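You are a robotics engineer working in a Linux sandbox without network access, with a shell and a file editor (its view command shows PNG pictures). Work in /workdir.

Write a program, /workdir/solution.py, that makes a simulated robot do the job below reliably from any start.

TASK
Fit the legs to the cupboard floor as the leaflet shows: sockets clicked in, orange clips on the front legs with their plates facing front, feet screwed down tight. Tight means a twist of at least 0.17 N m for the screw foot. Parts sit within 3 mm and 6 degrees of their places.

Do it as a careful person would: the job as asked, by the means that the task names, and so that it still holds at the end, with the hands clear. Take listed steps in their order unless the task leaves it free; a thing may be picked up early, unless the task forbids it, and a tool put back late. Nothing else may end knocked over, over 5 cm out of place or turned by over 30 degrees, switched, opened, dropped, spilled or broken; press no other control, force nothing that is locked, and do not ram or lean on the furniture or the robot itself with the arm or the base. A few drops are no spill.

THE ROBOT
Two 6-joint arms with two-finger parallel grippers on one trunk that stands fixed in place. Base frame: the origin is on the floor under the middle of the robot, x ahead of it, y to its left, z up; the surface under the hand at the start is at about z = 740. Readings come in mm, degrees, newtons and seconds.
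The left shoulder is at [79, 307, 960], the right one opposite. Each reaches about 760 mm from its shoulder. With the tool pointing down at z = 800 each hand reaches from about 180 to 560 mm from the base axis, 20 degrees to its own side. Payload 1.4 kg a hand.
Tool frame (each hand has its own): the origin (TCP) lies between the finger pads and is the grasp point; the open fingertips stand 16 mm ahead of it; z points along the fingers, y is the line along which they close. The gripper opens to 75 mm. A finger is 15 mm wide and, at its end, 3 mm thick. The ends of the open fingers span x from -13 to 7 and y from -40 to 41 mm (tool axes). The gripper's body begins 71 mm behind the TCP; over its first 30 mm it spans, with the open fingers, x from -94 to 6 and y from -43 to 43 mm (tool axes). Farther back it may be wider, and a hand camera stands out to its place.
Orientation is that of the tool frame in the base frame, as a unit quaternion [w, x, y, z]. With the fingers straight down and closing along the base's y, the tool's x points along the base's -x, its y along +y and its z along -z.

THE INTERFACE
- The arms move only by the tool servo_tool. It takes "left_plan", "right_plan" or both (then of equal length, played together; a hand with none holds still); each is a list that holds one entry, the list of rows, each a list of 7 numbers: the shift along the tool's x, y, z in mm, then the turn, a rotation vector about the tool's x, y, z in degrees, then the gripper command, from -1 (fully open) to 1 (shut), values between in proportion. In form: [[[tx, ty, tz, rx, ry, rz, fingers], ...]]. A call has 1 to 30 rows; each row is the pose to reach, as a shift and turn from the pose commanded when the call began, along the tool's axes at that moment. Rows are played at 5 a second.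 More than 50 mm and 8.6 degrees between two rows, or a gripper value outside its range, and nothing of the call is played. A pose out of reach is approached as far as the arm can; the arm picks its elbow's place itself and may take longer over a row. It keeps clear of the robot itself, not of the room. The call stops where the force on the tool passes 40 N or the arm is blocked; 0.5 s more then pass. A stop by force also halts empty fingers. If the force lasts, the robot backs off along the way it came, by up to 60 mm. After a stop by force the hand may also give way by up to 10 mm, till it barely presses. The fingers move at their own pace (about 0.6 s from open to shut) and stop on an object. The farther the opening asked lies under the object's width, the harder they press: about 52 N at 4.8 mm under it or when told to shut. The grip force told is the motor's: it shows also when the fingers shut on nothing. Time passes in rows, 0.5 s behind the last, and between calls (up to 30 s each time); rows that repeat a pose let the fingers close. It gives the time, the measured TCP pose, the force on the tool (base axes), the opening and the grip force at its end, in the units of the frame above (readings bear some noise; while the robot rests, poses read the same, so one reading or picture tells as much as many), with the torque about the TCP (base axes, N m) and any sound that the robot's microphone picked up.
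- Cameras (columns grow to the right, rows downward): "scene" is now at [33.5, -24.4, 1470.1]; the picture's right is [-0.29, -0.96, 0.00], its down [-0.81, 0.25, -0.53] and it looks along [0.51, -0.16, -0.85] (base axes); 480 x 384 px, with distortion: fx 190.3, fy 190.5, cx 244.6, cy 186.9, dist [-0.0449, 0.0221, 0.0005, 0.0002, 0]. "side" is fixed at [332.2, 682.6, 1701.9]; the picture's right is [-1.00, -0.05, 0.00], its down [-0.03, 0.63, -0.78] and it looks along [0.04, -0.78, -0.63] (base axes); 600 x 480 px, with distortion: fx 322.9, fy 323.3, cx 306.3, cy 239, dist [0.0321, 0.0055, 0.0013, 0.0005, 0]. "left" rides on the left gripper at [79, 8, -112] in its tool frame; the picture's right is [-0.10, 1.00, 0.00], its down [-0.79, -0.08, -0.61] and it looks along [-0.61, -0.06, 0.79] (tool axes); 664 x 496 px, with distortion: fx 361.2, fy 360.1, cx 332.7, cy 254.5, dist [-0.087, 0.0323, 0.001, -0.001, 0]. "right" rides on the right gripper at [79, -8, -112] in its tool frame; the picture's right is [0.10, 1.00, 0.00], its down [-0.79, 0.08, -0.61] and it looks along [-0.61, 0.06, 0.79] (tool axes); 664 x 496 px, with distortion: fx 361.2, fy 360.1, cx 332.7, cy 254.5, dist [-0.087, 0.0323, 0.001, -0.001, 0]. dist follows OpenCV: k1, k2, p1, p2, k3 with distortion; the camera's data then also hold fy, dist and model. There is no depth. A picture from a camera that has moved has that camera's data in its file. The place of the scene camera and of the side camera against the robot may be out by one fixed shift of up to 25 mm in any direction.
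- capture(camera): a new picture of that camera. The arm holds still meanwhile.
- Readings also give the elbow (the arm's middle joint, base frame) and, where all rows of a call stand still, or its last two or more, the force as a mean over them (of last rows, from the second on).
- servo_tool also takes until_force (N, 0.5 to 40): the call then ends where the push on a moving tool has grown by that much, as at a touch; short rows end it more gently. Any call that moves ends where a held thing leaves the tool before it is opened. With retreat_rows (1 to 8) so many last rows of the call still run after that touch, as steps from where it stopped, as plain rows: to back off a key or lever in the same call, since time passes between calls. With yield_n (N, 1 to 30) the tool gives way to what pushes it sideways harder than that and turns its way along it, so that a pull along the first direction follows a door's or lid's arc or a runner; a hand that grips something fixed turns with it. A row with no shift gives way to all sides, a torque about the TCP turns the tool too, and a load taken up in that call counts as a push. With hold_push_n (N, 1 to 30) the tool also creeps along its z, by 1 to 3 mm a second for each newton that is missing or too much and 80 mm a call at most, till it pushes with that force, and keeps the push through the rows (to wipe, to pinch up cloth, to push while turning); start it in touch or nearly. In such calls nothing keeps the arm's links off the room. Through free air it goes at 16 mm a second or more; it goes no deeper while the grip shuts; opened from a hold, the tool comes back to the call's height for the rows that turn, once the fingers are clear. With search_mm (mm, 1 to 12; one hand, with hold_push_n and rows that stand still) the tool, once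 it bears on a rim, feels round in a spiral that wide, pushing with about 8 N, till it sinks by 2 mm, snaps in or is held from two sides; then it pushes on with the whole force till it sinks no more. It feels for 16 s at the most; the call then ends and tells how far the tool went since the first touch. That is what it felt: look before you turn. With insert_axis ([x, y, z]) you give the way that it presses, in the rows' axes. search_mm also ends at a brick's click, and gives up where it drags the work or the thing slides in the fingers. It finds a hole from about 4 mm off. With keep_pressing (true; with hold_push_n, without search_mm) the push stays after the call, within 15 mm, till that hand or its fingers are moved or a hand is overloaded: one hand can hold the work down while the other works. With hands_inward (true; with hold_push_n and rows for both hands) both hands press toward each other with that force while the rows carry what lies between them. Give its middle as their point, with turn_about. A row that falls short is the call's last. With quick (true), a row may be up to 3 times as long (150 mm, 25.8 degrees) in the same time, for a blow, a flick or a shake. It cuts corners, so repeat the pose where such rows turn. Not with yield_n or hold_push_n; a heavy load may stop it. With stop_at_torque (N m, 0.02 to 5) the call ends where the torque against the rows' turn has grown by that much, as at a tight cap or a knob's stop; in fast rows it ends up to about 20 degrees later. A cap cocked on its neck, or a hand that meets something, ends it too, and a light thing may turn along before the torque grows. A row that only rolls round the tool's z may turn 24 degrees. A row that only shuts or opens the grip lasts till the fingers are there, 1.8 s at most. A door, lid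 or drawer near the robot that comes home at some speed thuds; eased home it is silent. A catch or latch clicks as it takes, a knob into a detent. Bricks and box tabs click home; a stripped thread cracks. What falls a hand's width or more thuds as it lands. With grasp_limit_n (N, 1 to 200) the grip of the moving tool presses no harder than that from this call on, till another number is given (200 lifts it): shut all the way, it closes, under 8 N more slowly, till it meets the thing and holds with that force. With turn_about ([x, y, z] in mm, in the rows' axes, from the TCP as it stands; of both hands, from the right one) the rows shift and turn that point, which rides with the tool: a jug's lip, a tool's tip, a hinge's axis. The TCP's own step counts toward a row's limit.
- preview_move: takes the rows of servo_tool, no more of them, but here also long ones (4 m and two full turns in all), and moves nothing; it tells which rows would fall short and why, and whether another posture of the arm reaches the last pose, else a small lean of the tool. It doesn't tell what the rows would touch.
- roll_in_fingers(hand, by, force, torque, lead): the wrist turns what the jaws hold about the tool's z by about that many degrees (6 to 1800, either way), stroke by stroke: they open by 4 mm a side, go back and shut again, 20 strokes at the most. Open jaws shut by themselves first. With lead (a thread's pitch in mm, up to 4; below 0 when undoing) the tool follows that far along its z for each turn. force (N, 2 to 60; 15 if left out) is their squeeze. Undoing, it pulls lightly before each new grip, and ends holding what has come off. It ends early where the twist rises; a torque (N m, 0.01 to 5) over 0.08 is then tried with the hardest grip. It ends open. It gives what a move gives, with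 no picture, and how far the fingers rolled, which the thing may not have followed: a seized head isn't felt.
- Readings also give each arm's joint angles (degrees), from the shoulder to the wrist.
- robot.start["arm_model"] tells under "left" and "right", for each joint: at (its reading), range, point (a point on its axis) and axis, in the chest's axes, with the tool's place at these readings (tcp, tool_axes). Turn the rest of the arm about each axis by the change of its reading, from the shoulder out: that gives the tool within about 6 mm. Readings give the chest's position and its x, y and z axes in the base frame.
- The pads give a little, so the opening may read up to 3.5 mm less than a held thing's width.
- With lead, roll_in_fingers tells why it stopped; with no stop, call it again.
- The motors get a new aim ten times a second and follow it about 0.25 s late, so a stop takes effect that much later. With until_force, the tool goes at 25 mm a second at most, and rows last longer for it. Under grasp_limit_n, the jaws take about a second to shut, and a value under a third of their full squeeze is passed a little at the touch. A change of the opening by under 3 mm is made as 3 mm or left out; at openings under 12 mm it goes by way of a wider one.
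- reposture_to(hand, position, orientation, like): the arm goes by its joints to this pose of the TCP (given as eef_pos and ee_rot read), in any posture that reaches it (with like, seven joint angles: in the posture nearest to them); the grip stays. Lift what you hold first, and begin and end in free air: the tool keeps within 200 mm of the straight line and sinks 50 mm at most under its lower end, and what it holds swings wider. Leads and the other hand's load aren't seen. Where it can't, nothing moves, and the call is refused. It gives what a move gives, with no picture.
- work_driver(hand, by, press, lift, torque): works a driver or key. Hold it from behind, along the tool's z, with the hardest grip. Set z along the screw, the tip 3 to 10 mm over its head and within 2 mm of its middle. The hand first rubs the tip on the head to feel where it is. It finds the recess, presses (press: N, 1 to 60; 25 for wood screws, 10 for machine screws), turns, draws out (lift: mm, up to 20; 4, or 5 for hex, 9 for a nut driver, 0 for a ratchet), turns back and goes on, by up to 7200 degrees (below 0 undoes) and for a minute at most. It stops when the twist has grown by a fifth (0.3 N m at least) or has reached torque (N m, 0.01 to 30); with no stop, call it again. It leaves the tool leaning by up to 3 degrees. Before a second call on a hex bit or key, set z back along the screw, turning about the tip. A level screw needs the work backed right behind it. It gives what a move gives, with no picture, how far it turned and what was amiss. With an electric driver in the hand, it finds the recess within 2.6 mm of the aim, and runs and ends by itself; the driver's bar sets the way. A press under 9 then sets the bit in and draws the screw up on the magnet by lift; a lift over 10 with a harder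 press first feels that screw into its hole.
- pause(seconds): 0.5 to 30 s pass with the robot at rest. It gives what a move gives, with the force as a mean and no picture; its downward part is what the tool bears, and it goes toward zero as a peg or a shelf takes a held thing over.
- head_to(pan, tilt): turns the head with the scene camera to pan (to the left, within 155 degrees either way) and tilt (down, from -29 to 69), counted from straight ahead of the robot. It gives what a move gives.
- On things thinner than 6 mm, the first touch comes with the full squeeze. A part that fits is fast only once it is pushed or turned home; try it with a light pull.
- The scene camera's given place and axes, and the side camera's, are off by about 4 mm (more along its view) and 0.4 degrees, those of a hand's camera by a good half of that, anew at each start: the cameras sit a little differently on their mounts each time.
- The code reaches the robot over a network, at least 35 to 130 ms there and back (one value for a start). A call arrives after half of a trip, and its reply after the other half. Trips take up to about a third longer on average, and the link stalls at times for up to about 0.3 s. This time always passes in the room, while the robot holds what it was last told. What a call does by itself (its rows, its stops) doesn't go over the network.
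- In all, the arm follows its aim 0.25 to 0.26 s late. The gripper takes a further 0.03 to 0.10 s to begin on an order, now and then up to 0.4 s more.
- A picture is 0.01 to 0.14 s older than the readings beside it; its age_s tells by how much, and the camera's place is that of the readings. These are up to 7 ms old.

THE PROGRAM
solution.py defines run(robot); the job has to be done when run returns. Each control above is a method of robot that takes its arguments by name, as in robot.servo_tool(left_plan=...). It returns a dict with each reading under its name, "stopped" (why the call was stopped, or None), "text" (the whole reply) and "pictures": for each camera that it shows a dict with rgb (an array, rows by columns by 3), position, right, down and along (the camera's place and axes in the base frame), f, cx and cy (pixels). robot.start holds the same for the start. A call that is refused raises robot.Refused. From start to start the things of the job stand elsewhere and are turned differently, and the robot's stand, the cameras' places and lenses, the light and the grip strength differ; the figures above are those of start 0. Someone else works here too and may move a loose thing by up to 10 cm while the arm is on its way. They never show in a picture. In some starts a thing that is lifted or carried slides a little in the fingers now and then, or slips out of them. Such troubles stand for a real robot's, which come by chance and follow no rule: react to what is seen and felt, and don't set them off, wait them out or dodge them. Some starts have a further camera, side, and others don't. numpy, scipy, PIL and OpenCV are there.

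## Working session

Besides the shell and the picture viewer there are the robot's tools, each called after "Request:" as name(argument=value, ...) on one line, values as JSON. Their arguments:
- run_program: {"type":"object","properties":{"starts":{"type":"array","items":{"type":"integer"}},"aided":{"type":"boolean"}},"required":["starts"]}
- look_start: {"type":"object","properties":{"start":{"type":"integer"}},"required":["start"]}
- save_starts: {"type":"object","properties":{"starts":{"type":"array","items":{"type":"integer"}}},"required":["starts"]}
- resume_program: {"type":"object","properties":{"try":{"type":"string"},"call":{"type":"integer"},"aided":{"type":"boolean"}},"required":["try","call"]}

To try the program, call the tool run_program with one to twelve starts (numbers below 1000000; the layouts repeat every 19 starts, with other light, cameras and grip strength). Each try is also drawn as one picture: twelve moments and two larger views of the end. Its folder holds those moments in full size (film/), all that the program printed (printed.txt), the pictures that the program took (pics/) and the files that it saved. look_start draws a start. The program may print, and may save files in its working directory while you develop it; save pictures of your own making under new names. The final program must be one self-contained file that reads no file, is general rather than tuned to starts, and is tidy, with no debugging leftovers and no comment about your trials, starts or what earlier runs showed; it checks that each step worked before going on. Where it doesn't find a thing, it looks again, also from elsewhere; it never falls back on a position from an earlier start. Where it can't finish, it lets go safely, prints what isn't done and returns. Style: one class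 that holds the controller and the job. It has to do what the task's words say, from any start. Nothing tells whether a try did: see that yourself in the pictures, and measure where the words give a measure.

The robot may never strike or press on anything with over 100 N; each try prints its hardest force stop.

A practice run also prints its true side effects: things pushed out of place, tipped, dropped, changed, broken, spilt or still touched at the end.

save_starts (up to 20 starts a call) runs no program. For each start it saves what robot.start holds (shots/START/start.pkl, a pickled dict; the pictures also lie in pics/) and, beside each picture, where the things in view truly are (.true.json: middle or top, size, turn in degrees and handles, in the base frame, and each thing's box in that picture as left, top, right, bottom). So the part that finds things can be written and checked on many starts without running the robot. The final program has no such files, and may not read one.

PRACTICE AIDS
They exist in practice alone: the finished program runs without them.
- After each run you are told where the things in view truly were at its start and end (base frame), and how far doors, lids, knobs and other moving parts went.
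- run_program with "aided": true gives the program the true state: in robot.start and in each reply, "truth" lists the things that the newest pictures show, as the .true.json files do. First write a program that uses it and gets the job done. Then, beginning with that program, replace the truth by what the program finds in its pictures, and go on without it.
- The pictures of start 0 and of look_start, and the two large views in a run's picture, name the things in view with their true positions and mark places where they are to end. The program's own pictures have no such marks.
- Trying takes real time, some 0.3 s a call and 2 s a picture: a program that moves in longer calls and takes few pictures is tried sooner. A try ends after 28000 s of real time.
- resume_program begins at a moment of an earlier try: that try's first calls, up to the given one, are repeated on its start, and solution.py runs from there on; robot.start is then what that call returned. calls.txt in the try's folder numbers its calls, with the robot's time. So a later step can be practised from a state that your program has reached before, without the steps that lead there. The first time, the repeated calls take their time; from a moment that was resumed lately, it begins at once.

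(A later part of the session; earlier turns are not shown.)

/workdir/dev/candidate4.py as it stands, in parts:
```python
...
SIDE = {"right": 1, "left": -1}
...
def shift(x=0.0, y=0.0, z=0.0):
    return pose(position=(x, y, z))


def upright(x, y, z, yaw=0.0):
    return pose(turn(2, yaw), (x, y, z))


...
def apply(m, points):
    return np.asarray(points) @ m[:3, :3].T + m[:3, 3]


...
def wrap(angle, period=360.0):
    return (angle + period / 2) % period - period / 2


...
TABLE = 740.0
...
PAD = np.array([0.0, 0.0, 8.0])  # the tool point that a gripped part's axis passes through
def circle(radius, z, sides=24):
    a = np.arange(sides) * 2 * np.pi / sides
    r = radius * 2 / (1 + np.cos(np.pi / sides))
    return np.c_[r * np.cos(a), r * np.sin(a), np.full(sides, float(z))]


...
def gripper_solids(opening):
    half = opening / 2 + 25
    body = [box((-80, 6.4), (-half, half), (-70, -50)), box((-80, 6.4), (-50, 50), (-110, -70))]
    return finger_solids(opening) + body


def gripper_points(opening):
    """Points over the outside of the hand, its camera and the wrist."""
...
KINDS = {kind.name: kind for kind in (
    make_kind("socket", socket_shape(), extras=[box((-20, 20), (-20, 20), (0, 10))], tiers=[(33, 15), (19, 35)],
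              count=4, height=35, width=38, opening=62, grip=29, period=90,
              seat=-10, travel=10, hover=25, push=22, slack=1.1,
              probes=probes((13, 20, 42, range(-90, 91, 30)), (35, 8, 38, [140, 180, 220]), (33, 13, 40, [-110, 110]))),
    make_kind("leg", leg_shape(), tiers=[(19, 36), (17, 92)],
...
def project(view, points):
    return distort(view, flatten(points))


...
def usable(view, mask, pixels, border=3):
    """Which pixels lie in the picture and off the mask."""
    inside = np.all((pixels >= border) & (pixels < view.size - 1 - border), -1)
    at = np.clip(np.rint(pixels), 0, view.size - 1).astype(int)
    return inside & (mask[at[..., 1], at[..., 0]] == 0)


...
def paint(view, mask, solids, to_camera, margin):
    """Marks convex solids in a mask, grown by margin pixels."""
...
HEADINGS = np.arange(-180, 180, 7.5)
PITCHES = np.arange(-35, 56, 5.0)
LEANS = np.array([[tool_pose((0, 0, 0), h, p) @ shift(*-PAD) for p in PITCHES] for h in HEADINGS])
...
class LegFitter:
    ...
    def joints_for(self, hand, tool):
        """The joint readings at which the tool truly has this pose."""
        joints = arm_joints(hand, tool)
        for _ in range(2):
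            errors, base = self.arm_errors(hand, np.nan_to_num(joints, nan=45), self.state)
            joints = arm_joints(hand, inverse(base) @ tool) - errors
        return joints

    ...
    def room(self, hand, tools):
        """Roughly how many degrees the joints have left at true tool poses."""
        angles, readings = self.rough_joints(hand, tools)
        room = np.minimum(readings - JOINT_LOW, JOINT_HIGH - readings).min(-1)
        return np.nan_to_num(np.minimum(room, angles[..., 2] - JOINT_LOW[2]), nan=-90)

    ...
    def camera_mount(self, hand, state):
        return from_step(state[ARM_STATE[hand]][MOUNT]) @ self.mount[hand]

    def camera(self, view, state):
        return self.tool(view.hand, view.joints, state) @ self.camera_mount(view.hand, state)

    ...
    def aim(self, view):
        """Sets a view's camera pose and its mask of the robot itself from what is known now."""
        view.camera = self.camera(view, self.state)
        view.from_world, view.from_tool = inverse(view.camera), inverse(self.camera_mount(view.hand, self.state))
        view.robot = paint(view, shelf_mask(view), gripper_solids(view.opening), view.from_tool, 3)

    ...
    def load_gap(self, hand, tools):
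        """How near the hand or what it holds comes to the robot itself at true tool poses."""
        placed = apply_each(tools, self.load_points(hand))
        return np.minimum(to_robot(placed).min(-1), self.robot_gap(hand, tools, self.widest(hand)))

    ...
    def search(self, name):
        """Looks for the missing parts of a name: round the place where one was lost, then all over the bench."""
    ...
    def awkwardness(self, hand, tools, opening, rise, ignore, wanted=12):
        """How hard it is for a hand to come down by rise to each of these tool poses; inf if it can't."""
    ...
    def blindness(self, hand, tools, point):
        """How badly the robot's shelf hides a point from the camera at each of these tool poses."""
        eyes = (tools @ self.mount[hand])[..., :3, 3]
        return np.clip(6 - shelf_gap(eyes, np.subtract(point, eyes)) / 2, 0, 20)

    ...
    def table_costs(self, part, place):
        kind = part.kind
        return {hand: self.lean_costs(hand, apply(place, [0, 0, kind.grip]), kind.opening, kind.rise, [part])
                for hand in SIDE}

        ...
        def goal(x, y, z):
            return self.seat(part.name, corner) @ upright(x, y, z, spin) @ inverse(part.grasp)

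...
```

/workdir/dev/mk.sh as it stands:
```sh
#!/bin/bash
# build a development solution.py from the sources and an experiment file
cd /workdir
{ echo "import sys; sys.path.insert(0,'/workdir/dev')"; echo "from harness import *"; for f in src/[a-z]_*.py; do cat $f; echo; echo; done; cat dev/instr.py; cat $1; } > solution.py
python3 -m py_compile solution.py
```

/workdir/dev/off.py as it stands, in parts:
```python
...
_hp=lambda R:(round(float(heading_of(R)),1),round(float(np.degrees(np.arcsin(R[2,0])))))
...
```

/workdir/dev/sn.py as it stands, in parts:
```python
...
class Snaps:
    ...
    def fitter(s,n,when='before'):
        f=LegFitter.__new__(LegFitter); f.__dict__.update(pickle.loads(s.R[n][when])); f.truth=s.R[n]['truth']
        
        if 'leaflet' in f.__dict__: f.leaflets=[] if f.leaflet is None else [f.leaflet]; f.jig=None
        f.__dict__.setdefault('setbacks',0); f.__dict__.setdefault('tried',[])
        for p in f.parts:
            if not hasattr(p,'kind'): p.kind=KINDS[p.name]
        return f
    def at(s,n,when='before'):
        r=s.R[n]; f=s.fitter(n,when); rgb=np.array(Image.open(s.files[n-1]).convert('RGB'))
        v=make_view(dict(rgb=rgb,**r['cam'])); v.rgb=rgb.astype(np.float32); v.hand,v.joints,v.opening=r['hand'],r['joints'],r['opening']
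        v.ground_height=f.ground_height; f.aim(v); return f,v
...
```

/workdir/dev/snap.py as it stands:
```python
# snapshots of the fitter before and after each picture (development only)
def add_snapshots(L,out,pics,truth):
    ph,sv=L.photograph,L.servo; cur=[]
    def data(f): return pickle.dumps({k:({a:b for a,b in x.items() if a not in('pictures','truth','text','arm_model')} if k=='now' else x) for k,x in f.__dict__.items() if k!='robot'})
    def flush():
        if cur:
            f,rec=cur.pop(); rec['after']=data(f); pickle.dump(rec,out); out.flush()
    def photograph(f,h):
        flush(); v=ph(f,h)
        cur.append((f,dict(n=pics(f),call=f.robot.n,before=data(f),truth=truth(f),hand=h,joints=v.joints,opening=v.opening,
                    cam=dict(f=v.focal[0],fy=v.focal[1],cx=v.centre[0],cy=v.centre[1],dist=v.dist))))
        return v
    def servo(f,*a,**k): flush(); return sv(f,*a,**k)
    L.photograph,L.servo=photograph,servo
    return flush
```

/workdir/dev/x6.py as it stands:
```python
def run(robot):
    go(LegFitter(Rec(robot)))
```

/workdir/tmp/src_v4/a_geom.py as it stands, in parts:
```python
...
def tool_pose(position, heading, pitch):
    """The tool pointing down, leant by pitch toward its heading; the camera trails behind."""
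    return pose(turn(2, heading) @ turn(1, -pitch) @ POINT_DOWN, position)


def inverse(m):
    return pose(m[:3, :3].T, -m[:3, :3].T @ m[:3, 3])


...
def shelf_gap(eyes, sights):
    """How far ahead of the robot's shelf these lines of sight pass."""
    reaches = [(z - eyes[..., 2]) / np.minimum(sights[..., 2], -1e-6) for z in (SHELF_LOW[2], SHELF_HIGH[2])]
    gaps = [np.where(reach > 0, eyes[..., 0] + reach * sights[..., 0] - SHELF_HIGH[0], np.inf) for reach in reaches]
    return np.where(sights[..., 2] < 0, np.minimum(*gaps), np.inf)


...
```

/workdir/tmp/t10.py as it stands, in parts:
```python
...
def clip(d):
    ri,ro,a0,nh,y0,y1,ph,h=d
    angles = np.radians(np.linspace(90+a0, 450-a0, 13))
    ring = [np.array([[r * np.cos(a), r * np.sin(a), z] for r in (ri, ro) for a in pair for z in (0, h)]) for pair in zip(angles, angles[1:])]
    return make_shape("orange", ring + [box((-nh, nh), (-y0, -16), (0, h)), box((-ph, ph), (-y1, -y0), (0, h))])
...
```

```bash
cd /workdir && cat dev/instr.py | cut -c1-260; cat dev/off.py; dev/mk.sh dev/x6.py
```

```text
# logging of the perception steps (development only)
_mv=make_view
def make_view(p):
    v=_mv(p); v.rgb=np.asarray(p['rgb'],np.uint8); return v
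def _wrap(name,after,before=None):
    f=getattr(LegFitter,name)
    def g(self,*a,**k):
        if before: before(self,*a,**k)
        t=time.process_time()
        try: r=f(self,*a,**k)
        except Setback as e:
            if name in('fit_next','free_hands'): log('SETBACK',e,'#',N(self),'p',self.robot.pics,self.now['clock'])
            raise
        if after: after(self,r,time.process_time()-t,*a,**k)
        return r
    setattr(LegFitter,name,g)
tilt_of=lambda m: np.degrees(np.arccos(np.clip(m[2,2],-1,1)))
_hp=lambda R:(round(float(heading_of(R)),1),round(float(np.degrees(np.arcsin(R[2,0])))))
N=lambda s: s.robot.n+getattr(s.robot,'base',0)
def _meas(s,r,t,view,shape,*a,**k):
    log(f'   measure p{s.robot.pics} {view.hand[0]} sup {r.support:.2f} n {r.count} surprise {r.surprise:.1f}',r.x)
_wrap('measure',_meas)
_wrap('find_parts',lambda s,r,t,views,name,*a: log('FOUND',name,[(p.pose[:2,3].round().tolist(),round(yaw_of(p.pose)),p.kind.tilt) for p in r],f'{t:.1f}s',[(x['centre'],x['tilt']) for x in s.robot.truth or [] if x['name']==TRUE[name] and (x['tilt'] or not r)] 
_wrap('find_leaflet',lambda s,r,t,*a: log('leaflet',[(apply(l,[96,0,0]),round(yaw_of(l)-90)) for l in s.leaflets],f'{t:.1f}s'))
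_wrap('travel',lambda s,r,t,hand,goal: r or log('TRAVEL FAILED',hand,goal[:3,3],s.tool(hand)[:3,3],'#',N(s)))
_wrap('survey',lambda s,r,t: log('survey',r,'floor',s.state[FLOOR_STATE],'jig',None if s.jig is None else s.jig[:2,3],'\n',s.state[:21],'\n',s.state[27:48],f'{t:.1f}s'))
def checkpoint(f,*a):
    d={k:v for k,v in f.__dict__.items() if k not in('robot','now')}
    pickle.dump(d,open(f'ck{N(f)}.pkl','wb')); log('CHECKPOINT',N(f),f.now['clock'],*a)
def resume(robot,run,st,n):
    f=LegFitter.__new__(LegFitter); f.robot=Rec(robot); f.robot.base=n; f.now=dict(robot.start); f.__dict__.update(pickle.load(open(rundir(run,st)+f'/ck{n}.pkl','rb'))); return f
_wrap('fit_next',None,checkpoint)
TRUE={'socket':'leg socket','leg':'cabinet leg','clip':'plinth clip','foot':'screw foot','floor':'cupboard floor'}
def true(f,name,near):
    L=[x for x in f.robot.truth or [] if x['name']==TRUE[name]]
    if not L: return None
    x=min(L,key=lambda x:np.linalg.norm(np.array(x['centre'])-near)); return x['centre'],x['yaw'],x['tilt']
def save(view,fit,name,sc=2):
    if not edges(fit): return
    lo=np.maximum(fit.pixels.min(0).astype(int)-25,0);hi=fit.pixels.max(0).astype(int)+25
    a=view.rgb[lo[1]:hi[1],lo[0]:hi[0]].astype(np.float32);a=np.clip((a/np.percentile(a,99))**0.6*235,0,255).astype(np.uint8)
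    if max(a.shape)>330: sc=1
    a=cv2.resize(a,None,fx=sc,fy=sc,interpolation=cv2.INTER_CUBIC)
    for p,n,o in zip(fit.pixels,fit.normals,fit.on_edge):
        q=((p-lo+.5)*sc-.5);cv2.line(a,tuple(np.rint(q).astype(int)),tuple(np.rint(q+n*2).astype(int)),(0,255,0) if o else (255,0,0),1)
    os.makedirs('ov',exist_ok=True); Image.fromarray(a[::-1,::-1]).save('ov/'+name+'.jpg',quality=88)
_fit=fit_shape; FITS=[]
def fit_shape(view,shape,place,cov,mask,*a,**k):
    r=_fit(view,shape,place,cov,mask,*a,**k); r.args=view,shape,mask; FITS.append(r); del FITS[:-40]; return r
def edges(fit):
    view,shape,mask=fit.args; _,fit.pixels,fit.normals=outline(view,shape,fit.to_camera,mask)
    if len(fit.pixels)<5: return False
    fit.misses,c=find_edges(view,shape.tone,fit.pixels,fit.normals,2.5); fit.on_edge=(abs(fit.misses)<1)&(c>.03); return True
def _clear(*a,**k): FITS.clear()
def _best():
    b=FITS[0]
    for f in FITS[1:]:
        if f.support>b.support+.08: b=f
    return b
def _held(s,r,t,view,*a):
    fit=_best(); log(f'   held p{s.robot.pics} sup {fit.support:.2f}/{len(FITS)} n {fit.count}',fit.x); save(view,fit,f'{s.robot.pics}held')
_wrap('see_held',_held,_clear)
def _insp(s,r,t,view,part):
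    fit=_best(); P=s.pose_of(part); log(f'  INSPECT p{s.robot.pics} {part.name} {part.corner} {r} sup {fit.support:.2f} n {fit.count}',fit.x,f'z {part.pose[2,3]:.1f} yaw {yaw_of(part.pose):.1f}','true',true(s,part.name,P[:3,3]),(true(s,'floor',P[:3,3]) or [0,0
_wrap('inspect',_insp,_clear)
_wrap('see_floor',lambda s,r,t,view: (r and FITS[-1].support>.85) or save(view,_best(),f'{s.robot.pics}floor'),_clear)
_wrap('see_shelf',lambda s,r,t,view: log('SHELF',s.state[FLOOR_STATE],true(s,'floor',s.floor()[:3,3])))
def _loc(s,r,t,view,kind,guess,mask,reach,*a,**k):
    if reach>20:
        log(f'   locate p{s.robot.pics} {kind.name} {kind.tilt} sup {r.support:.2f} n {r.count}',r.moved,round(wrap(yaw_of(r.pose)-yaw_of(guess),kind.period or 1),1),'true',true(s,kind.name,guess[:3,3])); save(view,r,f'{s.robot.pics}loc')
_wrap('locate',_loc)
def _rel(s,hand):
    p=s.held[hand]
    if p is None: return ''
    P=s.tool(hand)@p.grasp; c=min(range(4),key=lambda c:np.linalg.norm((s.seat(p.name,c)-P)[:2,3])); e=inverse(s.seat(p.name,c))@P
    return f'rel {e[:3,3]} yaw {wrap(yaw_of(e),KINDS[p.name].period or 1):.1f} tilt {tilt_of(e):.1f}'
def _settle(s,r,t,hand,goal,*a,**k):
    here=s.tool(hand); log('   settle',r,(here-goal)[:3,3],to_step(inverse(goal)@here)[3:],_rel(s,hand),'#',N(s))
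_wrap('settle',_settle)
_wrap('line',lambda s,r,t,hand,goal,*a,**k: 'until_force' in k and (s.held[hand] is not None or not r) and log('  PUSH',k['until_force'],_rel(s,hand),s.now.get('heard'),'#',N(s)))
_wrap('plan',lambda s,r,t,*a: log('PLAN',r.part.name,r.part.pose[:2,3],r.hand,*_hp(r.lean),'->',r.corner,f'cost {r.cost:.1f} {t:.1f}s'))
_wrap('plan_strokes',lambda s,r,t,*a: log('STROKES',a,r.hand,r.pitch,r.start,r.end))
_wrap('pick',lambda s,r,t,hand,part,*a: log('PICKED',hand,part.name,'w',s.opening(hand),'#',N(s),s.now['clock']))
_wrap('screw',lambda s,r,t,part,*a: log('SCREWED',part.corner,[(n,true(s,n,s.pose_of(part)[:3,3])) for n in('foot','leg','clip','floor')]))
_wrap('plan_righting',lambda s,r,t,part: log('RIGHTING',part.name,part.kind.tilt,r.hand,*_hp(r.lean),'sway',round(np.degrees(np.arcsin(r.lean[2,1]))),'to',round(tilt_of(r.rests[0])),r.rests[0][:3,3],f'cost {r.cost:.1f} {t:.1f}s'))
_wrap('search',lambda s,r,t,name: log('SEARCHED',name,'missing',s.missing(name),f'{t:.1f}s'))
_wrap('set_down',lambda s,r,t,hand,poses: log('SETDOWN',r,poses[0][:3,3],'#',N(s)))
exec(open('/workdir/dev/snap.py').read())
def go(f):
    flush=add_snapshots(LegFitter,open('snaps.pkl','wb'),lambda f:f.robot.pics,lambda f:f.robot.truth)
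    try: f.run()
    except Exception: log('CRASH',traceback.format_exc()); print('CRASH',traceback.format_exc()[-600:])
    flush(); log('END',f.now['clock'],N(f),f.robot.pics,'cpu',round(time.process_time()))
# offline helpers
import sys; sys.path.insert(0,'/workdir/dev')
from harness import *
import harness
from mont import mont,gam
harness.LOG[0]=sys.stdout
exec(source())
tilt_of=lambda m: np.degrees(np.arccos(np.clip(m[2,2],-1,1)))
_hp=lambda R:(round(float(heading_of(R)),1),round(float(np.degrees(np.arcsin(R[2,0])))))
_fit=fit_shape
def fit_shape(view,shape,place,cov,mask,*a,**k):
    r=_fit(view,shape,place,cov,mask,*a,**k); r.args=view,shape,mask; return r
def edges(fit):
    view,shape,mask=fit.args; _,px,nn=outline(view,shape,fit.to_camera,mask)
    if len(px)<5: return False
    fit.pixels,fit.normals=px,nn
    fit.misses,c=find_edges(view,shape.tone,fit.pixels,fit.normals,2.5); fit.on_edge=(abs(fit.misses)<1)&(c>.03); return True
def overlay(view,fit,sc=1,crop=False,pad=12,mask=None):
    if hasattr(fit,'args'): edges(fit)
    lo=np.zeros(2,int);hi=view.size
    if crop and hasattr(fit,'pixels'): lo=np.maximum(fit.pixels.min(0).astype(int)-pad,0);hi=fit.pixels.max(0).astype(int)+pad
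    a=view.rgb[lo[1]:hi[1],lo[0]:hi[0]];a=np.clip((a/np.percentile(a,99))**0.7*235,0,255).astype(np.uint8)
    a=cv2.resize(a,None,fx=sc,fy=sc,interpolation=cv2.INTER_CUBIC)
    if mask is not None:
        m=cv2.resize(mask[lo[1]:hi[1],lo[0]:hi[0]],None,fx=sc,fy=sc,interpolation=cv2.INTER_NEAREST)
        cs,_=cv2.findContours(m,cv2.RETR_LIST,cv2.CHAIN_APPROX_NONE); cv2.drawContours(a,cs,-1,(0,200,255),1)
    if hasattr(fit,'pixels'):
      for p,n,o in zip(fit.pixels,fit.normals,fit.on_edge):
        q=((p-lo+.5)*sc-.5);cv2.line(a,tuple(np.rint(q).astype(int)),tuple(np.rint(q+n*(1+sc*.5)).astype(int)),(0,255,0) if o else (255,0,0),1)
    return a[::-1,::-1].copy()
def replay(run,st='*'):
    """runs a try's own solution offline; gives {picture number: record}"""
    d=rundir(run,st); cwd=os.getcwd(); os.makedirs('/workdir/tmp/rp',exist_ok=True); os.chdir('/workdir/tmp/rp')
    G={}; exec(open(d+'/solution.py').read(),G); out={}; keep=harness.LOG[0]; harness.LOG[0]=open('log.txt','w')
    R=Replay(d); R.base=0; G['Rec']=lambda r:r; L=G['LegFitter']; cur=[]
    def snap():
        if cur:
            f,v,n=cur.pop(); p=f.held[v.hand]; del v.ground_height
            out[n]=Record(view=v,floor=v.from_world@f.floor(),held=None if p is None else (p.name,v.from_tool@p.grasp),mask=f.mask(v),
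                 parts=[(q.name,q.corner,v.from_world@f.pose_of(q)) for q in f.parts if not f.in_hand(q)],call=R.n)
    ph,sv=L.photograph,L.servo
    def photograph(f,h): snap(); v=ph(f,h); cur.append((f,Record(**v.__dict__) if 0 else v,R.pics)); v.keep=v.ground_height; return v
    def servo(f,*a,**k):
        if cur: v=cur[0][1]; snap(); v.ground_height=v.keep
        return sv(f,*a,**k)
    L.photograph,L.servo=photograph,servo
    try: G['run'](R)
    except Replay.End: pass
    snap(); os.chdir(cwd); harness.LOG[0]=keep
    for r in out.values():
        r.view.__dict__.pop('keep',0); r.view.__dict__.pop('ground_height',0)
    return out
def cached(run,st='*'):
    fn=f'/workdir/tmp/rp_{run}_{st}.pkl'.replace('*','')
    if not os.path.exists(fn): pickle.dump(replay(run,st),open(fn,'wb'))
    return pickle.load(open(fn,'rb'))
def fit_dims(mk,d0,sig,V,its=5):
    """V: [view,to_camera,mask,pose sd]; fits the shape's dimensions and the poses"""
    d=np.array(d0,float);n=len(d)
    for it in range(its):
        S=[fit_shape(v[0],mk(d),lambda x:v[1]@from_step(x),np.diag(v[3])**2,v[2]) for v in V]
        def res(x):
            out=[(x[:n]-d0)/sig]
            for k,(v,f) in enumerate(zip(V,S)):
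                e=x[n+6*k:n+6*k+6];_,px,nn=outline(v[0],mk(x[:n]),v[1]@from_step(e),v[2]*0,0.5)
                T=f.pixels+f.misses[:,None]*f.normals;T=T[f.on_edge|(abs(f.misses)<2.2)]
                j=np.linalg.norm(T[:,None]-px[None],axis=2).argmin(1);out.append(((T-px[j])*nn[j]).sum(1)/.4);out.append(e/v[3]*2)
            return np.concatenate(out)
        x=np.r_[d,np.concatenate([f.x for f in S])];r0=res(x);J=np.stack([(res(x+e*.1)-res(x-e*.1))/.2 for e in np.eye(len(x))],1);w=1/(1+r0**2/4);w[:n]=1
        d=d-np.linalg.solve(J.T@(w[:,None]*J),J.T@(w*r0))[:n]
    print(d.round(2).tolist(),[round(float(f.support),2) for f in S]); return d,S
def fresh(R):
    """the cached views, remade with the present make_view"""
    for r in R.values():
        v=r.view; rgb=v.rgb
        w=make_view(dict(rgb=rgb,f=v.focal[0],fy=v.focal[1],cx=v.centre[0],cy=v.centre[1],dist=v.dist))
        for k in('grey','orange','green'): setattr(v,k,getattr(w,k))
    return R
```

Request:
run_program(starts=[401], aided=true)

```text
start 401: the program ran to its end; ended at 1172 s after 777 calls; force stops 0; side effects: none; picture: runs/042_start401/film.png
truly, at the start (base frame, mm): cupboard floor middle [327.0, -108.0, 749.0], turned -86.0 degrees; cabinet leg middle [204.0, -326.0, 786.0], turned -94.0 degrees; cabinet leg middle [337.0, -324.0, 786.0], turned -78.0 degrees; cabinet leg middle [405.0, -312.0, 786.0], turned 31.0 degrees; cabinet leg middle [514.0, -268.0, 786.0], turned -52.0 degrees; plinth clip middle [241.0, -412.0, 748.0], turned -72.0 degrees; plinth clip middle [419.0, -399.0, 748.0], turned -140.0 degrees; leg socket middle [214.0, 133.0, 757.0], turned -88.0 degrees; screw foot middle [210.0, 216.0, 756.0], turned 87.0 degrees; leg socket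 middle [309.0, 101.0, 757.0], turned -106.0 degrees; screw foot middle [333.0, 216.0, 756.0], turned -79.0 degrees; leg socket middle [384.0, 125.0, 757.0], turned -91.0 degrees; screw foot middle [606.0, 156.0, 756.0], turned 102.0 degrees; leg socket middle [494.0, 135.0, 757.0], turned -56.0 degrees; screw foot middle [436.0, 277.0, 756.0], turned 55.0 degrees; star knob middle [286.0, 390.0, 832.0], turned -90.0 degrees
truly, at the end (base frame, mm): cupboard floor middle [327.0, -108.0, 749.0], turned -86.0 degrees; cabinet leg middle [259.0, -218.0, 809.0], turned 3.0 degrees; cabinet leg middle [419.0, -207.0, 809.0], turned -88.0 degrees; cabinet leg middle [245.0, -8.0, 809.0], turned 93.0 degrees; plinth clip middle [251.0, -219.0, 807.0], turned -86.0 degrees; plinth clip middle [237.0, -9.0, 807.0], turned -88.0 degrees; leg socket middle [244.0, -8.0, 765.0], turned -86.0 degrees; screw foot middle [245.0, -8.0, 848.0], turned 150.0 degrees; leg socket middle [419.0, -207.0, 765.0], turned -176.0 degrees; screw foot middle [419.0, -207.0, 848.0], turned -130.0 degrees; leg socket middle [404.0, 3.0, 765.0], turned -86.0 degrees; screw foot middle [259.0, -218.0, 848.0], turned 49.0 degrees; leg socket middle [259.0, -218.0, 765.0], turned -86.0 degrees; star knob middle [286.0, 390.0, 832.0], turned -90.0 degrees; bridge bar middle [311.0, 390.0, 816.0], turned -90.0 degrees; cracked roller middle [286.0, 390.0, 789.0], turned -90.0 degrees
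All legs are fitted.
```

```bash
cd /workdir && grep -E "SETBACK|PLAN foot|FOUND foot|locate.*foot" runs/042_start401/log.txt | cut -c1-200 | tail -20
cat > tmp/t90.py <<'EOF'
exec(open('/workdir/dev/sn.py').read())
S=Snaps(42,401); n=max(S.R); f=S.fitter(n)
f.held={h:None for h in SIDE}
for name in KINDS:
    print(name)
    for y in (100,165,240,300,380):
        row=[]
        for x in (145,150,155,160,165,170,180,190,200):
            p=Record(name=name,kind=KINDS[name],pose=upright(x,y,TABLE),corner=None,done=False)
            c=f.table_costs(p,p.pose); h=min(SIDE,key=lambda h:c[h].min()); i,j=np.unravel_index(c[h].argmin(),c[h].shape)
            row.append(f'{x}:{c[h].min():5.1f}{h[0]}({HEADINGS[i]:.0f},{PITCHES[j]:.0f})')
        print(' ',y,' '.join(row))
EOF
python3 tmp/t90.py
```

```text
FOUND foot [([606.0, 160.0], 0, 0), ([438.0, 282.0], 0, 0), ([333.0, 219.0], 0, 0), ([209.0, 217.0], 0, 0)] 0.2s 
PLAN foot [438.1 282.4] left -0.0 -20 -> 2 cost 1.3 3.9s
   locate p82 foot 0 sup 0.99 n 111 [-1.3 -2.6  0. ] -0.0 true ([436.0, 277.0, 756.0], 55.0, 0)
PLAN foot [332.6 219.4] right 67.5 -30 -> 3 cost 2.6 2.4s
   locate p99 foot 0 sup 0.99 n 109 [-0.8 -2.8  0. ] -0.0 true ([333.0, 216.0, 756.0], -79.0, 0)
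PLAN foot [606. 160.] left -15.0 -30 -> 1 cost 2.6 1.3s
   locate p116 foot 0 sup 1.00 n 109 [-0.9 -2.7  0. ] 0.0 true ([606.0, 156.0, 756.0], 102.0, 0)
PLAN foot [209.2 216.9] left -22.5 10 -> 0 cost 6.6 0.7s
   locate p133 foot 0 sup 0.95 n 110 [0.  0.8 0. ] -0.0 true ([210.0, 216.0, 756.0], 87.0, 0)
socket
  100 145: 28.6l(0,-35) 150: 25.9l(0,-35) 155: 20.2l(0,-35) 160: 17.4l(0,-35) 165: 15.0l(0,-35) 170: 10.2l(8,-35) 180:  6.0l(8,-25) 190:  3.8l(8,-20) 200:  3.8l(15,-15)
  165 145: 26.5l(0,-35) 150: 25.0l(0,-35) 155: 19.6l(0,-35) 160: 16.1l(0,-35) 165: 12.3l(0,-35) 170:  8.3l(0,-35) 180:  4.8l(0,-25) 190:  3.8l(8,-20) 200:  3.0l(-15,-15)
  240 145: 29.3l(0,-30) 150: 29.3l(0,-30) 155: 29.3l(8,-30) 160:  infr(-180,-35) 165: 27.8l(-22,-35) 170: 22.8l(8,-20) 180: 14.6l(15,-20) 190: 17.6l(15,-5) 200: 18.0l(30,-10)
  300 145:  infr(-180,-35) 150:  infr(-180,-35) 155:  infr(-180,-35) 160:  infr(-180,-35) 165:  infr(-180,-35) 170:  infr(-180,-35) 180:  infr(-180,-35) 190:  infr(-180,-35) 200:  infr(-180,-35)
  380 145:  infr(-180,-35) 150:  infr(-180,-35) 155:  infr(-180,-35) 160:  infr(-180,-35) 165:  infr(-180,-35) 170:  infr(-180,-35) 180:  infr(-180,-35) 190:  infr(-180,-35) 200:  infr(-180,-35)
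leg
  100 145:  infr(-180,-35) 150:  infr(-180,-35) 155:  infr(-180,-35) 160: 31.6l(0,-35) 165: 28.8l(8,-35) 170: 22.3l(0,-35) 180: 10.4l(0,-25) 190:  4.2l(0,-15) 200:  2.1l(-8,-5)
  165 145:  infr(-180,-35) 150:  infr(-180,-35) 155:  infr(-180,-35) 160: 29.2l(0,-35) 165: 26.5l(0,-20) 170: 22.0l(0,-35) 180:  9.3l(0,-25) 190:  3.8l(0,-15) 200:  2.0l(-8,-5)
  240 145:  infr(-180,-35) 150:  infr(-180,-35) 155:  infr(-180,-35) 160: 28.3l(0,-35) 165: 25.2l(0,-25) 170: 21.8l(0,-35) 180:  8.8l(0,-25) 190:  5.4l(0,-25) 200:  3.4l(15,-15)
  300 145:  infr(-180,-35) 150:  infr(-180,-35) 155:  infr(-180,-35) 160:  infr(-180,-35) 165: 28.5l(-8,-35) 170: 25.7l(-8,-30) 180: 17.5l(-15,-25) 190: 11.7l(-22,-30) 200:  7.0l(-30,-20)
  380 145:  infr(-180,-35) 150:  infr(-180,-35) 155:  infr(-180,-35) 160:  infr(-180,-35) 165:  infr(-180,-35) 170:  infr(-180,-35) 180:  infr(-180,-35) 190:  infr(-180,-35) 200:  infr(-180,-35)
clip
  100 145: 19.6l(8,-35) 150: 19.4l(8,-35) 155: 17.2l(8,-35) 160: 14.6l(8,-35) 165: 12.1l(8,-35) 170:  8.2l(8,-30) 180:  4.8l(8,-25) 190:  4.7l(15,-25) 200:  3.9l(15,-20)
  165 145: 18.9l(0,-35) 150: 15.6l(0,-35) 155: 14.9l(0,-35) 160: 12.6l(0,-30) 165:  9.9l(0,-30) 170:  7.4l(0,-30) 180:  4.7l(8,-25) 190:  4.0l(-8,-20) 200:  3.8l(-8,-20)
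  240 145:  infr(-180,-35) 150:  infr(-180,-35) 155: 30.2l(-22,-35) 160: 29.0l(-22,-35) 165: 24.7l(-22,-30) 170: 24.2l(-30,-30) 180:  infr(-180,-35) 190:  infr(-180,-35) 200: 24.0l(-52,-30)
  300 145:  infr(-180,-35) 150:  infr(-180,-35) 155:  infr(-180,-35) 160:  infr(-180,-35) 165:  infr(-180,-35) 170:  infr(-180,-35) 180:  infr(-180,-35) 190:  infr(-180,-35) 200:  infr(-180,-35)
  380 145:  infr(-180,-35) 150:  infr(-180,-35) 155:  infr(-180,-35) 160:  infr(-180,-35) 165:  infr(-180,-35) 170:  infr(-180,-35) 180:  infr(-180,-35) 190:  infr(-180,-35) 200:  infr(-180,-35)
foot
  100 145: 26.2l(0,-35) 150: 25.5l(0,-35) 155: 22.9l(8,-35) 160: 20.8l(8,-35) 165: 15.8l(8,-35) 170: 12.6l(8,-30) 180:  6.2l(8,-25) 190:  5.2l(15,-25) 200:  3.8l(15,-20)
  165 145: 24.4l(0,-35) 150: 23.6l(0,-35) 155: 19.2l(0,-35) 160: 15.4l(0,-35) 165: 11.6l(0,-35) 170:  7.9l(0,-35) 180:  4.7l(0,-25) 190:  3.8l(0,-20) 200:  3.0l(-15,-15)
  240 145:  infr(-180,-35) 150:  infr(-180,-35) 155:  infr(-180,-35) 160:  infr(-180,-35) 165:  infr(-180,-35) 170: 22.8l(8,-20) 180: 18.2l(8,-20) 190: 16.0l(22,-20) 200: 20.2l(22,-5)
  300 145:  infr(-180,-35) 150:  infr(-180,-35) 155:  infr(-180,-35) 160:  infr(-180,-35) 165:  infr(-180,-35) 170:  infr(-180,-35) 180:  infr(-180,-35) 190:  infr(-180,-35) 200:  infr(-180,-35)
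  380 145:  infr(-180,-35) 150:  infr(-180,-35) 155:  infr(-180,-35) 160:  infr(-180,-35) 165:  infr(-180,-35) 170:  infr(-180,-35) 180:  infr(-180,-35) 190:  infr(-180,-35) 200:  infr(-180,-35)
```

```bash
cd /workdir && cat > tmp/t91.py <<'EOF'
exec(open('/workdir/dev/sn.py').read())
import copy
def setup(run,st):
    S=Snaps(run,st); n=max(S.R); f,v0=S.at(n)
    f.held={h:None for h in SIDE}; f.parts=[p for p in f.parts if p.corner is not None]
    f.take_turn=lambda h:True; f.set_fingers=lambda *a,**k:None; f.see_floor=lambda v:True
    f.views=[]
    def travel(h,goal): f.goal=goal; return True
    def photograph(h):
        v=copy.copy(v0); v.robot=v0.robot*0; v.hand=h; v.joints=f.joints_for(h,f.goal); v.opening=75; f.aim(v); v.goal=f.goal; f.views.append(v); return v
    f.travel,f.photograph=travel,photograph
    return f
def cover(f,name,xs,ys):
    for x in xs:
        row=''
        for y in ys:
            c=apply(upright(x,y,TABLE),np.concatenate(KINDS[name].rough.solids))
            row+=str(min(9,sum(usable(v,v.robot,project(v,apply(v.from_world,c))).mean()>0.85 and np.linalg.norm(v.camera[:3,3]-c[0])<650 for v in f.views)))
        print('   ',name,x,row)
class Stop(Exception): pass
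if __name__=='__main__':
  f=setup(42,401)
  for near in ((210,216),(230,-330),(260,120),(200,330),None):
    f.views=[]; f.lost_at={'foot':np.array(near,float)} if near else {}
    f.parts=[p for p in f.parts if not(p.name=='foot' and p.corner==0)]
    def strays(*a):
        if near: raise Stop
        return []
    f.find_strays=strays
    try: f.search('foot')
    except Stop: pass
    print(near,[(v.hand[0],v.camera[:3,3].round().tolist(),_hp(v.goal)) for v in f.views] if near else len(f.views))
    ys=np.arange(-100,101,20)+near[1] if near else np.arange(-460,461,20)
    for name in ('foot','socket'): cover(f,name,(150,165,180,195),ys)
EOF
python3 tmp/t91.py
```

```text
(210, 216) [('l', [218.0, 271.0, 1116.0], (-82.5, 15)), ('l', [184.0, 216.0, 1120.0], (37.5, 20)), ('l', [191.0, 302.0, 1110.0], (-67.5, 10))]
    foot 150 00000000000
    foot 165 00000000000
    foot 180 00000000000
    foot 195 33333333322
    socket 150 00000000000
    socket 165 00000000000
    socket 180 00000000000
    socket 195 33333333332
(230, -330) [('r', [190.0, -291.0, 1116.0], (-60.0, 15)), ('r', [233.0, -356.0, 1120.0], (60.0, 20)), ('r', [196.0, -375.0, 1116.0], (37.5, 15))]
    foot 150 00000000000
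    foot 165 00000000000
    foot 180 00000000000
    foot 195 22333333321
    socket 150 00000000000
    socket 165 00000000000
    socket 180 00000111000
    socket 195 22333333331
(260, 120) [('l', [236.0, 268.0, 1090.0], (-75.0, 0)), ('l', [238.0, 107.0, 1120.0], (67.5, 20)), ('l', [234.0, 116.0, 1120.0], (45.0, 20))]
    foot 150 00000000000
    foot 165 00000000000
    foot 180 00002111111
    foot 195 12233333222
    socket 150 00000000000
    socket 165 00000000000
    socket 180 01223333221
    socket 195 22233333322
(200, 330) [('l', [203.0, 356.0, 1120.0], (-60.0, 20)), ('l', [161.0, 370.0, 1116.0], (-30.0, 15)), ('l', [161.0, 370.0, 1116.0], (-30.0, 15))]
    foot 150 00000000000
    foot 165 00000000000
    foot 180 00000000000
    foot 195 11333333333
    socket 150 00000000000
    socket 165 00000000000
    socket 180 00000000000
    socket 195 11333311333
None 16
    foot 150 00000000000000000000000000000000000000000000000
    foot 165 00000000000000000000000000000000000000000000000
    foot 180 00000000000000000000000000000000000000000000000
    foot 195 00123333311111222222211001222222211112333333200
    socket 150 00000000000000000000000000000000000000000000000
    socket 165 00000000000000000000000000000000000000000000000
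    socket 180 01110100000000000000000000000000000000110010100
    socket 195 00123333321111222222221011222222211112333333200
```

```bash
cd /workdir && cat > tmp/t92.py <<'EOF'
__name__='x'
exec(open('/workdir/tmp/t91.py').read())
def look_at(self,hand,point,distance,heading,back,pw=15):
    aim = apply(self.camera_mount(hand, self.state), np.array([0, -0.25, 0.97]) * distance)
    tools = shift(*point) @ LEANS @ shift(*PAD) @ shift(*-aim)
    costs = self.awkwardness(hand, tools, 75, 0, [], wanted=40) + (PITCHES / pw) ** 2
    b=self.blindness(hand, tools, (max(point[0] - distance / 4, back), point[1], TABLE)); costs+=b
    if heading is not None:
        costs += (wrap(HEADINGS - heading)[:, None] / 25) ** 2
    best = np.unravel_index(costs.argmin(), costs.shape)
    if np.isinf(costs[best]): return 'inf'
    self.goal=tools[best]; v=self.photograph(hand)
    return (v.camera[:3,3].round().tolist(),v.goal[:3,3].round().tolist(),_hp(v.goal),round(costs[best],1),round(b[best],1))
f=setup(42,401)
for x,dist,back in ((165,240,133),(165,240,120),(150,300,110),(165,300,125),(185,240,125)):
    f.views=[]; print('==',x,dist,back)
    for hand,y in (('right',-350),('right',-120),('left',120),('left',350)):
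        print('  ',hand,y,look_at(f,hand,(x,y,TABLE),dist,None,back))
    cover(f,'foot',(150,165,180,195),np.arange(-460,461,20))
EOF
python3 tmp/t92.py
```

```text
== 165 240 133
   right -350 ([214.0, -360.0, 975.0], [214.0, -350.0, 836.0], (-0.0, 35), np.float64(31.6), np.float64(11.5))
   right -120 ([215.0, -123.0, 975.0], [214.0, -114.0, 836.0], (7.5, 35), np.float64(48.8), np.float64(11.4))
   left 120 ([214.0, 130.0, 975.0], [214.0, 123.0, 836.0], (-0.0, 35), np.float64(30.8), np.float64(11.3))
   left 350 inf
    foot 150 00000000000000000000000000000000000000000000000
    foot 165 00000000000000000000000000000000000000000000000
    foot 180 11001111012222211110112222101110011111000000000
    foot 195 11010111011222111110111221111110001111000000000
== 165 240 120
   right -350 ([214.0, -360.0, 975.0], [214.0, -350.0, 836.0], (-0.0, 35), np.float64(36.2), np.float64(16.1))
   right -120 ([215.0, -123.0, 975.0], [214.0, -114.0, 836.0], (7.5, 35), np.float64(53.3), np.float64(16.0))
   left 120 ([214.0, 130.0, 975.0], [214.0, 123.0, 836.0], (-0.0, 35), np.float64(35.4), np.float64(15.8))
   left 350 inf
    foot 150 00000000000000000000000000000000000000000000000
    foot 165 00000000000000000000000000000000000000000000000
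    foot 180 11001111012222211110112222101110011111000000000
    foot 195 11010111011222111110111221111110001111000000000
== 150 300 110
   right -350 ([211.0, -362.0, 1034.0], [211.0, -353.0, 895.0], (-0.0, 35), np.float64(38.5), np.float64(20.0))
   right -120 ([317.0, -202.0, 976.0], [220.0, -157.0, 886.0], (150.0, -15), np.float64(26.1), np.float64(4.2))
   left 120 ([320.0, 235.0, 959.0], [226.0, 171.0, 879.0], (-142.5, -20), np.float64(24.6), np.float64(1.2))
   left 350 ([212.0, 362.0, 1034.0], [212.0, 356.0, 895.0], (-0.0, 35), np.float64(37.6), np.float64(20.0))
    foot 150 00000101111100000000000000011111111111100000000
    foot 165 00000111222222221111000001122222222211100000000
    foot 180 00000111222222222222100111222222222111000000000
    foot 195 10001112112233333332222211223333322100011110000
== 165 300 125
   right -350 ([226.0, -362.0, 1034.0], [226.0, -353.0, 895.0], (-0.0, 35), np.float64(28.1), np.float64(15.5))
   right -120 ([322.0, -172.0, 991.0], [227.0, -143.0, 893.0], (157.5, -10), np.float64(14.0), np.float64(0.0))
   left 120 ([321.0, 171.0, 991.0], [228.0, 140.0, 893.0], (-157.5, -10), np.float64(13.2), np.float64(0.1))
   left 350 ([227.0, 362.0, 1034.0], [227.0, 356.0, 895.0], (-0.0, 35), np.float64(27.4), np.float64(15.3))
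    foot 150 00000000000000000000000000000000000000000000000
    foot 165 00000001111111222222110011122222211111110000000
    foot 180 11001111211222233322211111222333222221211111011
    foot 195 10001111211222223322222222222332222211111111001
== 185 240 125
   right -350 ([234.0, -360.0, 975.0], [234.0, -350.0, 836.0], (-0.0, 35), np.float64(21.3), np.float64(11.3))
   right -120 ([214.0, -126.0, 979.0], [225.0, -115.0, 840.0], (7.5, 30), np.float64(39.0), np.float64(14.5))
   left 120 ([234.0, 130.0, 975.0], [234.0, 123.0, 836.0], (-0.0, 35), np.float64(21.0), np.float64(11.1))
   left 350 ([223.0, 317.0, 975.0], [218.0, 313.0, 836.0], (-52.5, 35), np.float64(52.0), np.float64(12.5))
    foot 150 00000000000000000000000000000000000000000000000
    foot 165 00000000000000000000000000000000000000000000000
    foot 180 11111111122222211111122222211111111111011111100
    foot 195 11111111122222211111212222211111111111111111100
```

```bash
cd /workdir && cat > tmp/t93.py <<'EOF'
__name__='x'
exec(open('/workdir/tmp/t91.py').read())
f=setup(42,401); hand='right'
f.goal=tool_pose((300,-200,950),0,0); v=f.photograph(hand); grip=paint(v,v.robot*0,gripper_solids(75),v.from_tool,3)
xs,ys=(148,160,175,190),np.arange(-460,21,20)
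C=np.array([apply(upright(x,y,TABLE),circle(25,0,8).tolist()+circle(25,30,8).tolist()) for x in xs for y in ys])
P=[(x,y,z,h,p) for x in range(260,461,40) for y in range(-440,1,40) for z in (930,960) for h in range(-180,180,15) for p in range(-45,46,15)]
T=np.array([tool_pose(q[:3],q[3],q[4]) for q in P]); ok=f.room(hand,T)>8
P=[q for q,o in zip(P,ok) if o]; T=T[ok]; M=f.camera_mount(hand,f.state); R=[];keep=[]
for q,t in zip(P,T):
    cam=t@M; eye=cam[:3,3]; pts=apply(inverse(cam),C)
    seen=usable(v,grip,project(v,pts),12)&(shelf_gap(eye,C-eye)>2)&(pts[...,2]>0)
    d=np.linalg.norm(C[:,0]-eye,axis=1)
    r=(seen.mean(1)>0.9)*np.clip((560-d)/200,0,1)
    if r.sum()>8 and f.load_gap(hand,t)>25 and apply(t,gripper_points(75))[:,2].min()>895: R.append(r); keep.append(q)
R=np.array(R); print(len(R))
best=sorted(((np.maximum(R[i],R).sum(1).max(),i,np.maximum(R[i],R).sum(1).argmax()) for i in range(len(R))),reverse=True)[:10]
for s,i,j in best[::2]:
    print(round(s,1),keep[i],keep[j],[round(float(f.room(hand,tool_pose(q[:3],q[3],q[4])))) for q in (keep[i],keep[j])])
    for a,b in zip(R[i].reshape(4,-1),R[j].reshape(4,-1)): print('    ',''.join(str(int(9*x)) for x in a),''.join(str(int(9*x)) for x in b))
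EOF
python3 tmp/t93.py; sed -n 1,30p src/a_geom.py
```

```text
3792
89.7 (340, -440, 930, -135, 15) (300, -160, 930, 135, 15) [10, 12]
     0888888000000000000000000 0000000009999999908877665
     0888999900000000000000000 0000000099999999998887766
     8999999900000000000000000 0000000099999999999887776
     9999999900000000000000000 0000000009999999999988776
88.5 (340, -400, 930, -120, 15) (300, -160, 930, 135, 15) [18, 12]
     7888999000000000000000000 0000000009999999908877665
     8889999000000000000000000 0000000099999999998887766
     8899999000000000000000000 0000000099999999999887776
     8999999000000000000000000 0000000009999999999988776
86.5 (380, -400, 930, -120, 15) (300, -160, 930, 135, 15) [16, 12]
     6777780000000000000000000 0000000009999999908877665
     7778888000000000000000000 0000000099999999998887766
     7788888000000000000000000 0000000099999999999887776
     7888999900000000000000000 0000000009999999999988776
85.9 (380, -360, 930, -120, 15) (300, -160, 930, 135, 15) [9, 12]
     0667777800000000000000000 0000000009999999908877665
     0677788880000000000000000 0000000099999999998887766
     0777888880000000000000000 0000000099999999999887776
     0078889999000000000000000 0000000009999999999988776
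84.8 (340, -360, 930, 90, -15) (300, -160, 930, 135, 15) [27, 12]
     0000000000000000000000000 0000000009999999908877665
     8888888880000000000000000 0000000099999999998887766
     9999998800000000000000000 0000000099999999999887776
     9999999900000000000000000 0000000009999999999988776
import functools
import itertools
from types import SimpleNamespace as Record

import cv2
import numpy as np
from scipy.ndimage import map_coordinates, maximum_filter
from scipy.spatial.transform import Rotation

# ---------------------------------------------------------------- poses and arms

SIDE = {"right": 1, "left": -1}
POINT_DOWN = np.diag([-1.0, 1.0, -1.0])
JOINT_LOW = np.array([-148.0, -88, 30, -88, 2, -118])
JOINT_HIGH = np.array([173.0, 118, 175, 88, 178, 118])
JOINT_ZERO = np.array([0.0, 0, 90, 90, 90, 0])
JOINT_GIVE = np.array([0.22, 0.22, 0.22, 4.5, 4.5, 4.5])  # degrees for each N m of load
WRIST_TO_TCP = np.array([-44.0, 0, -166.3])
SHELF_EDGE = (163, 0, 857)  # on the upper front edge of the robot's own shelf, which carries the arms
SHADE_REACH = 215  # nearer to the shelf than this, a part may stand in its shadow
SHELF_LOW, SHELF_HIGH = (-200, -470, 810), (168, 470, 861)  # the box round it that the hands keep out of


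def turn(axis, degrees):
    """Rotation matrices about coordinate axis 0, 1 or 2."""
    c, s = np.cos(np.radians(degrees)), np.sin(np.radians(degrees))
    i, j = (axis + 1) % 3, (axis + 2) % 3
    m = np.zeros(c.shape + (3, 3))
    m[..., axis, axis], m[..., i, i], m[..., i, j], m[..., j, i], m[..., j, j] = 1, c, -s, s, c
    return m
```

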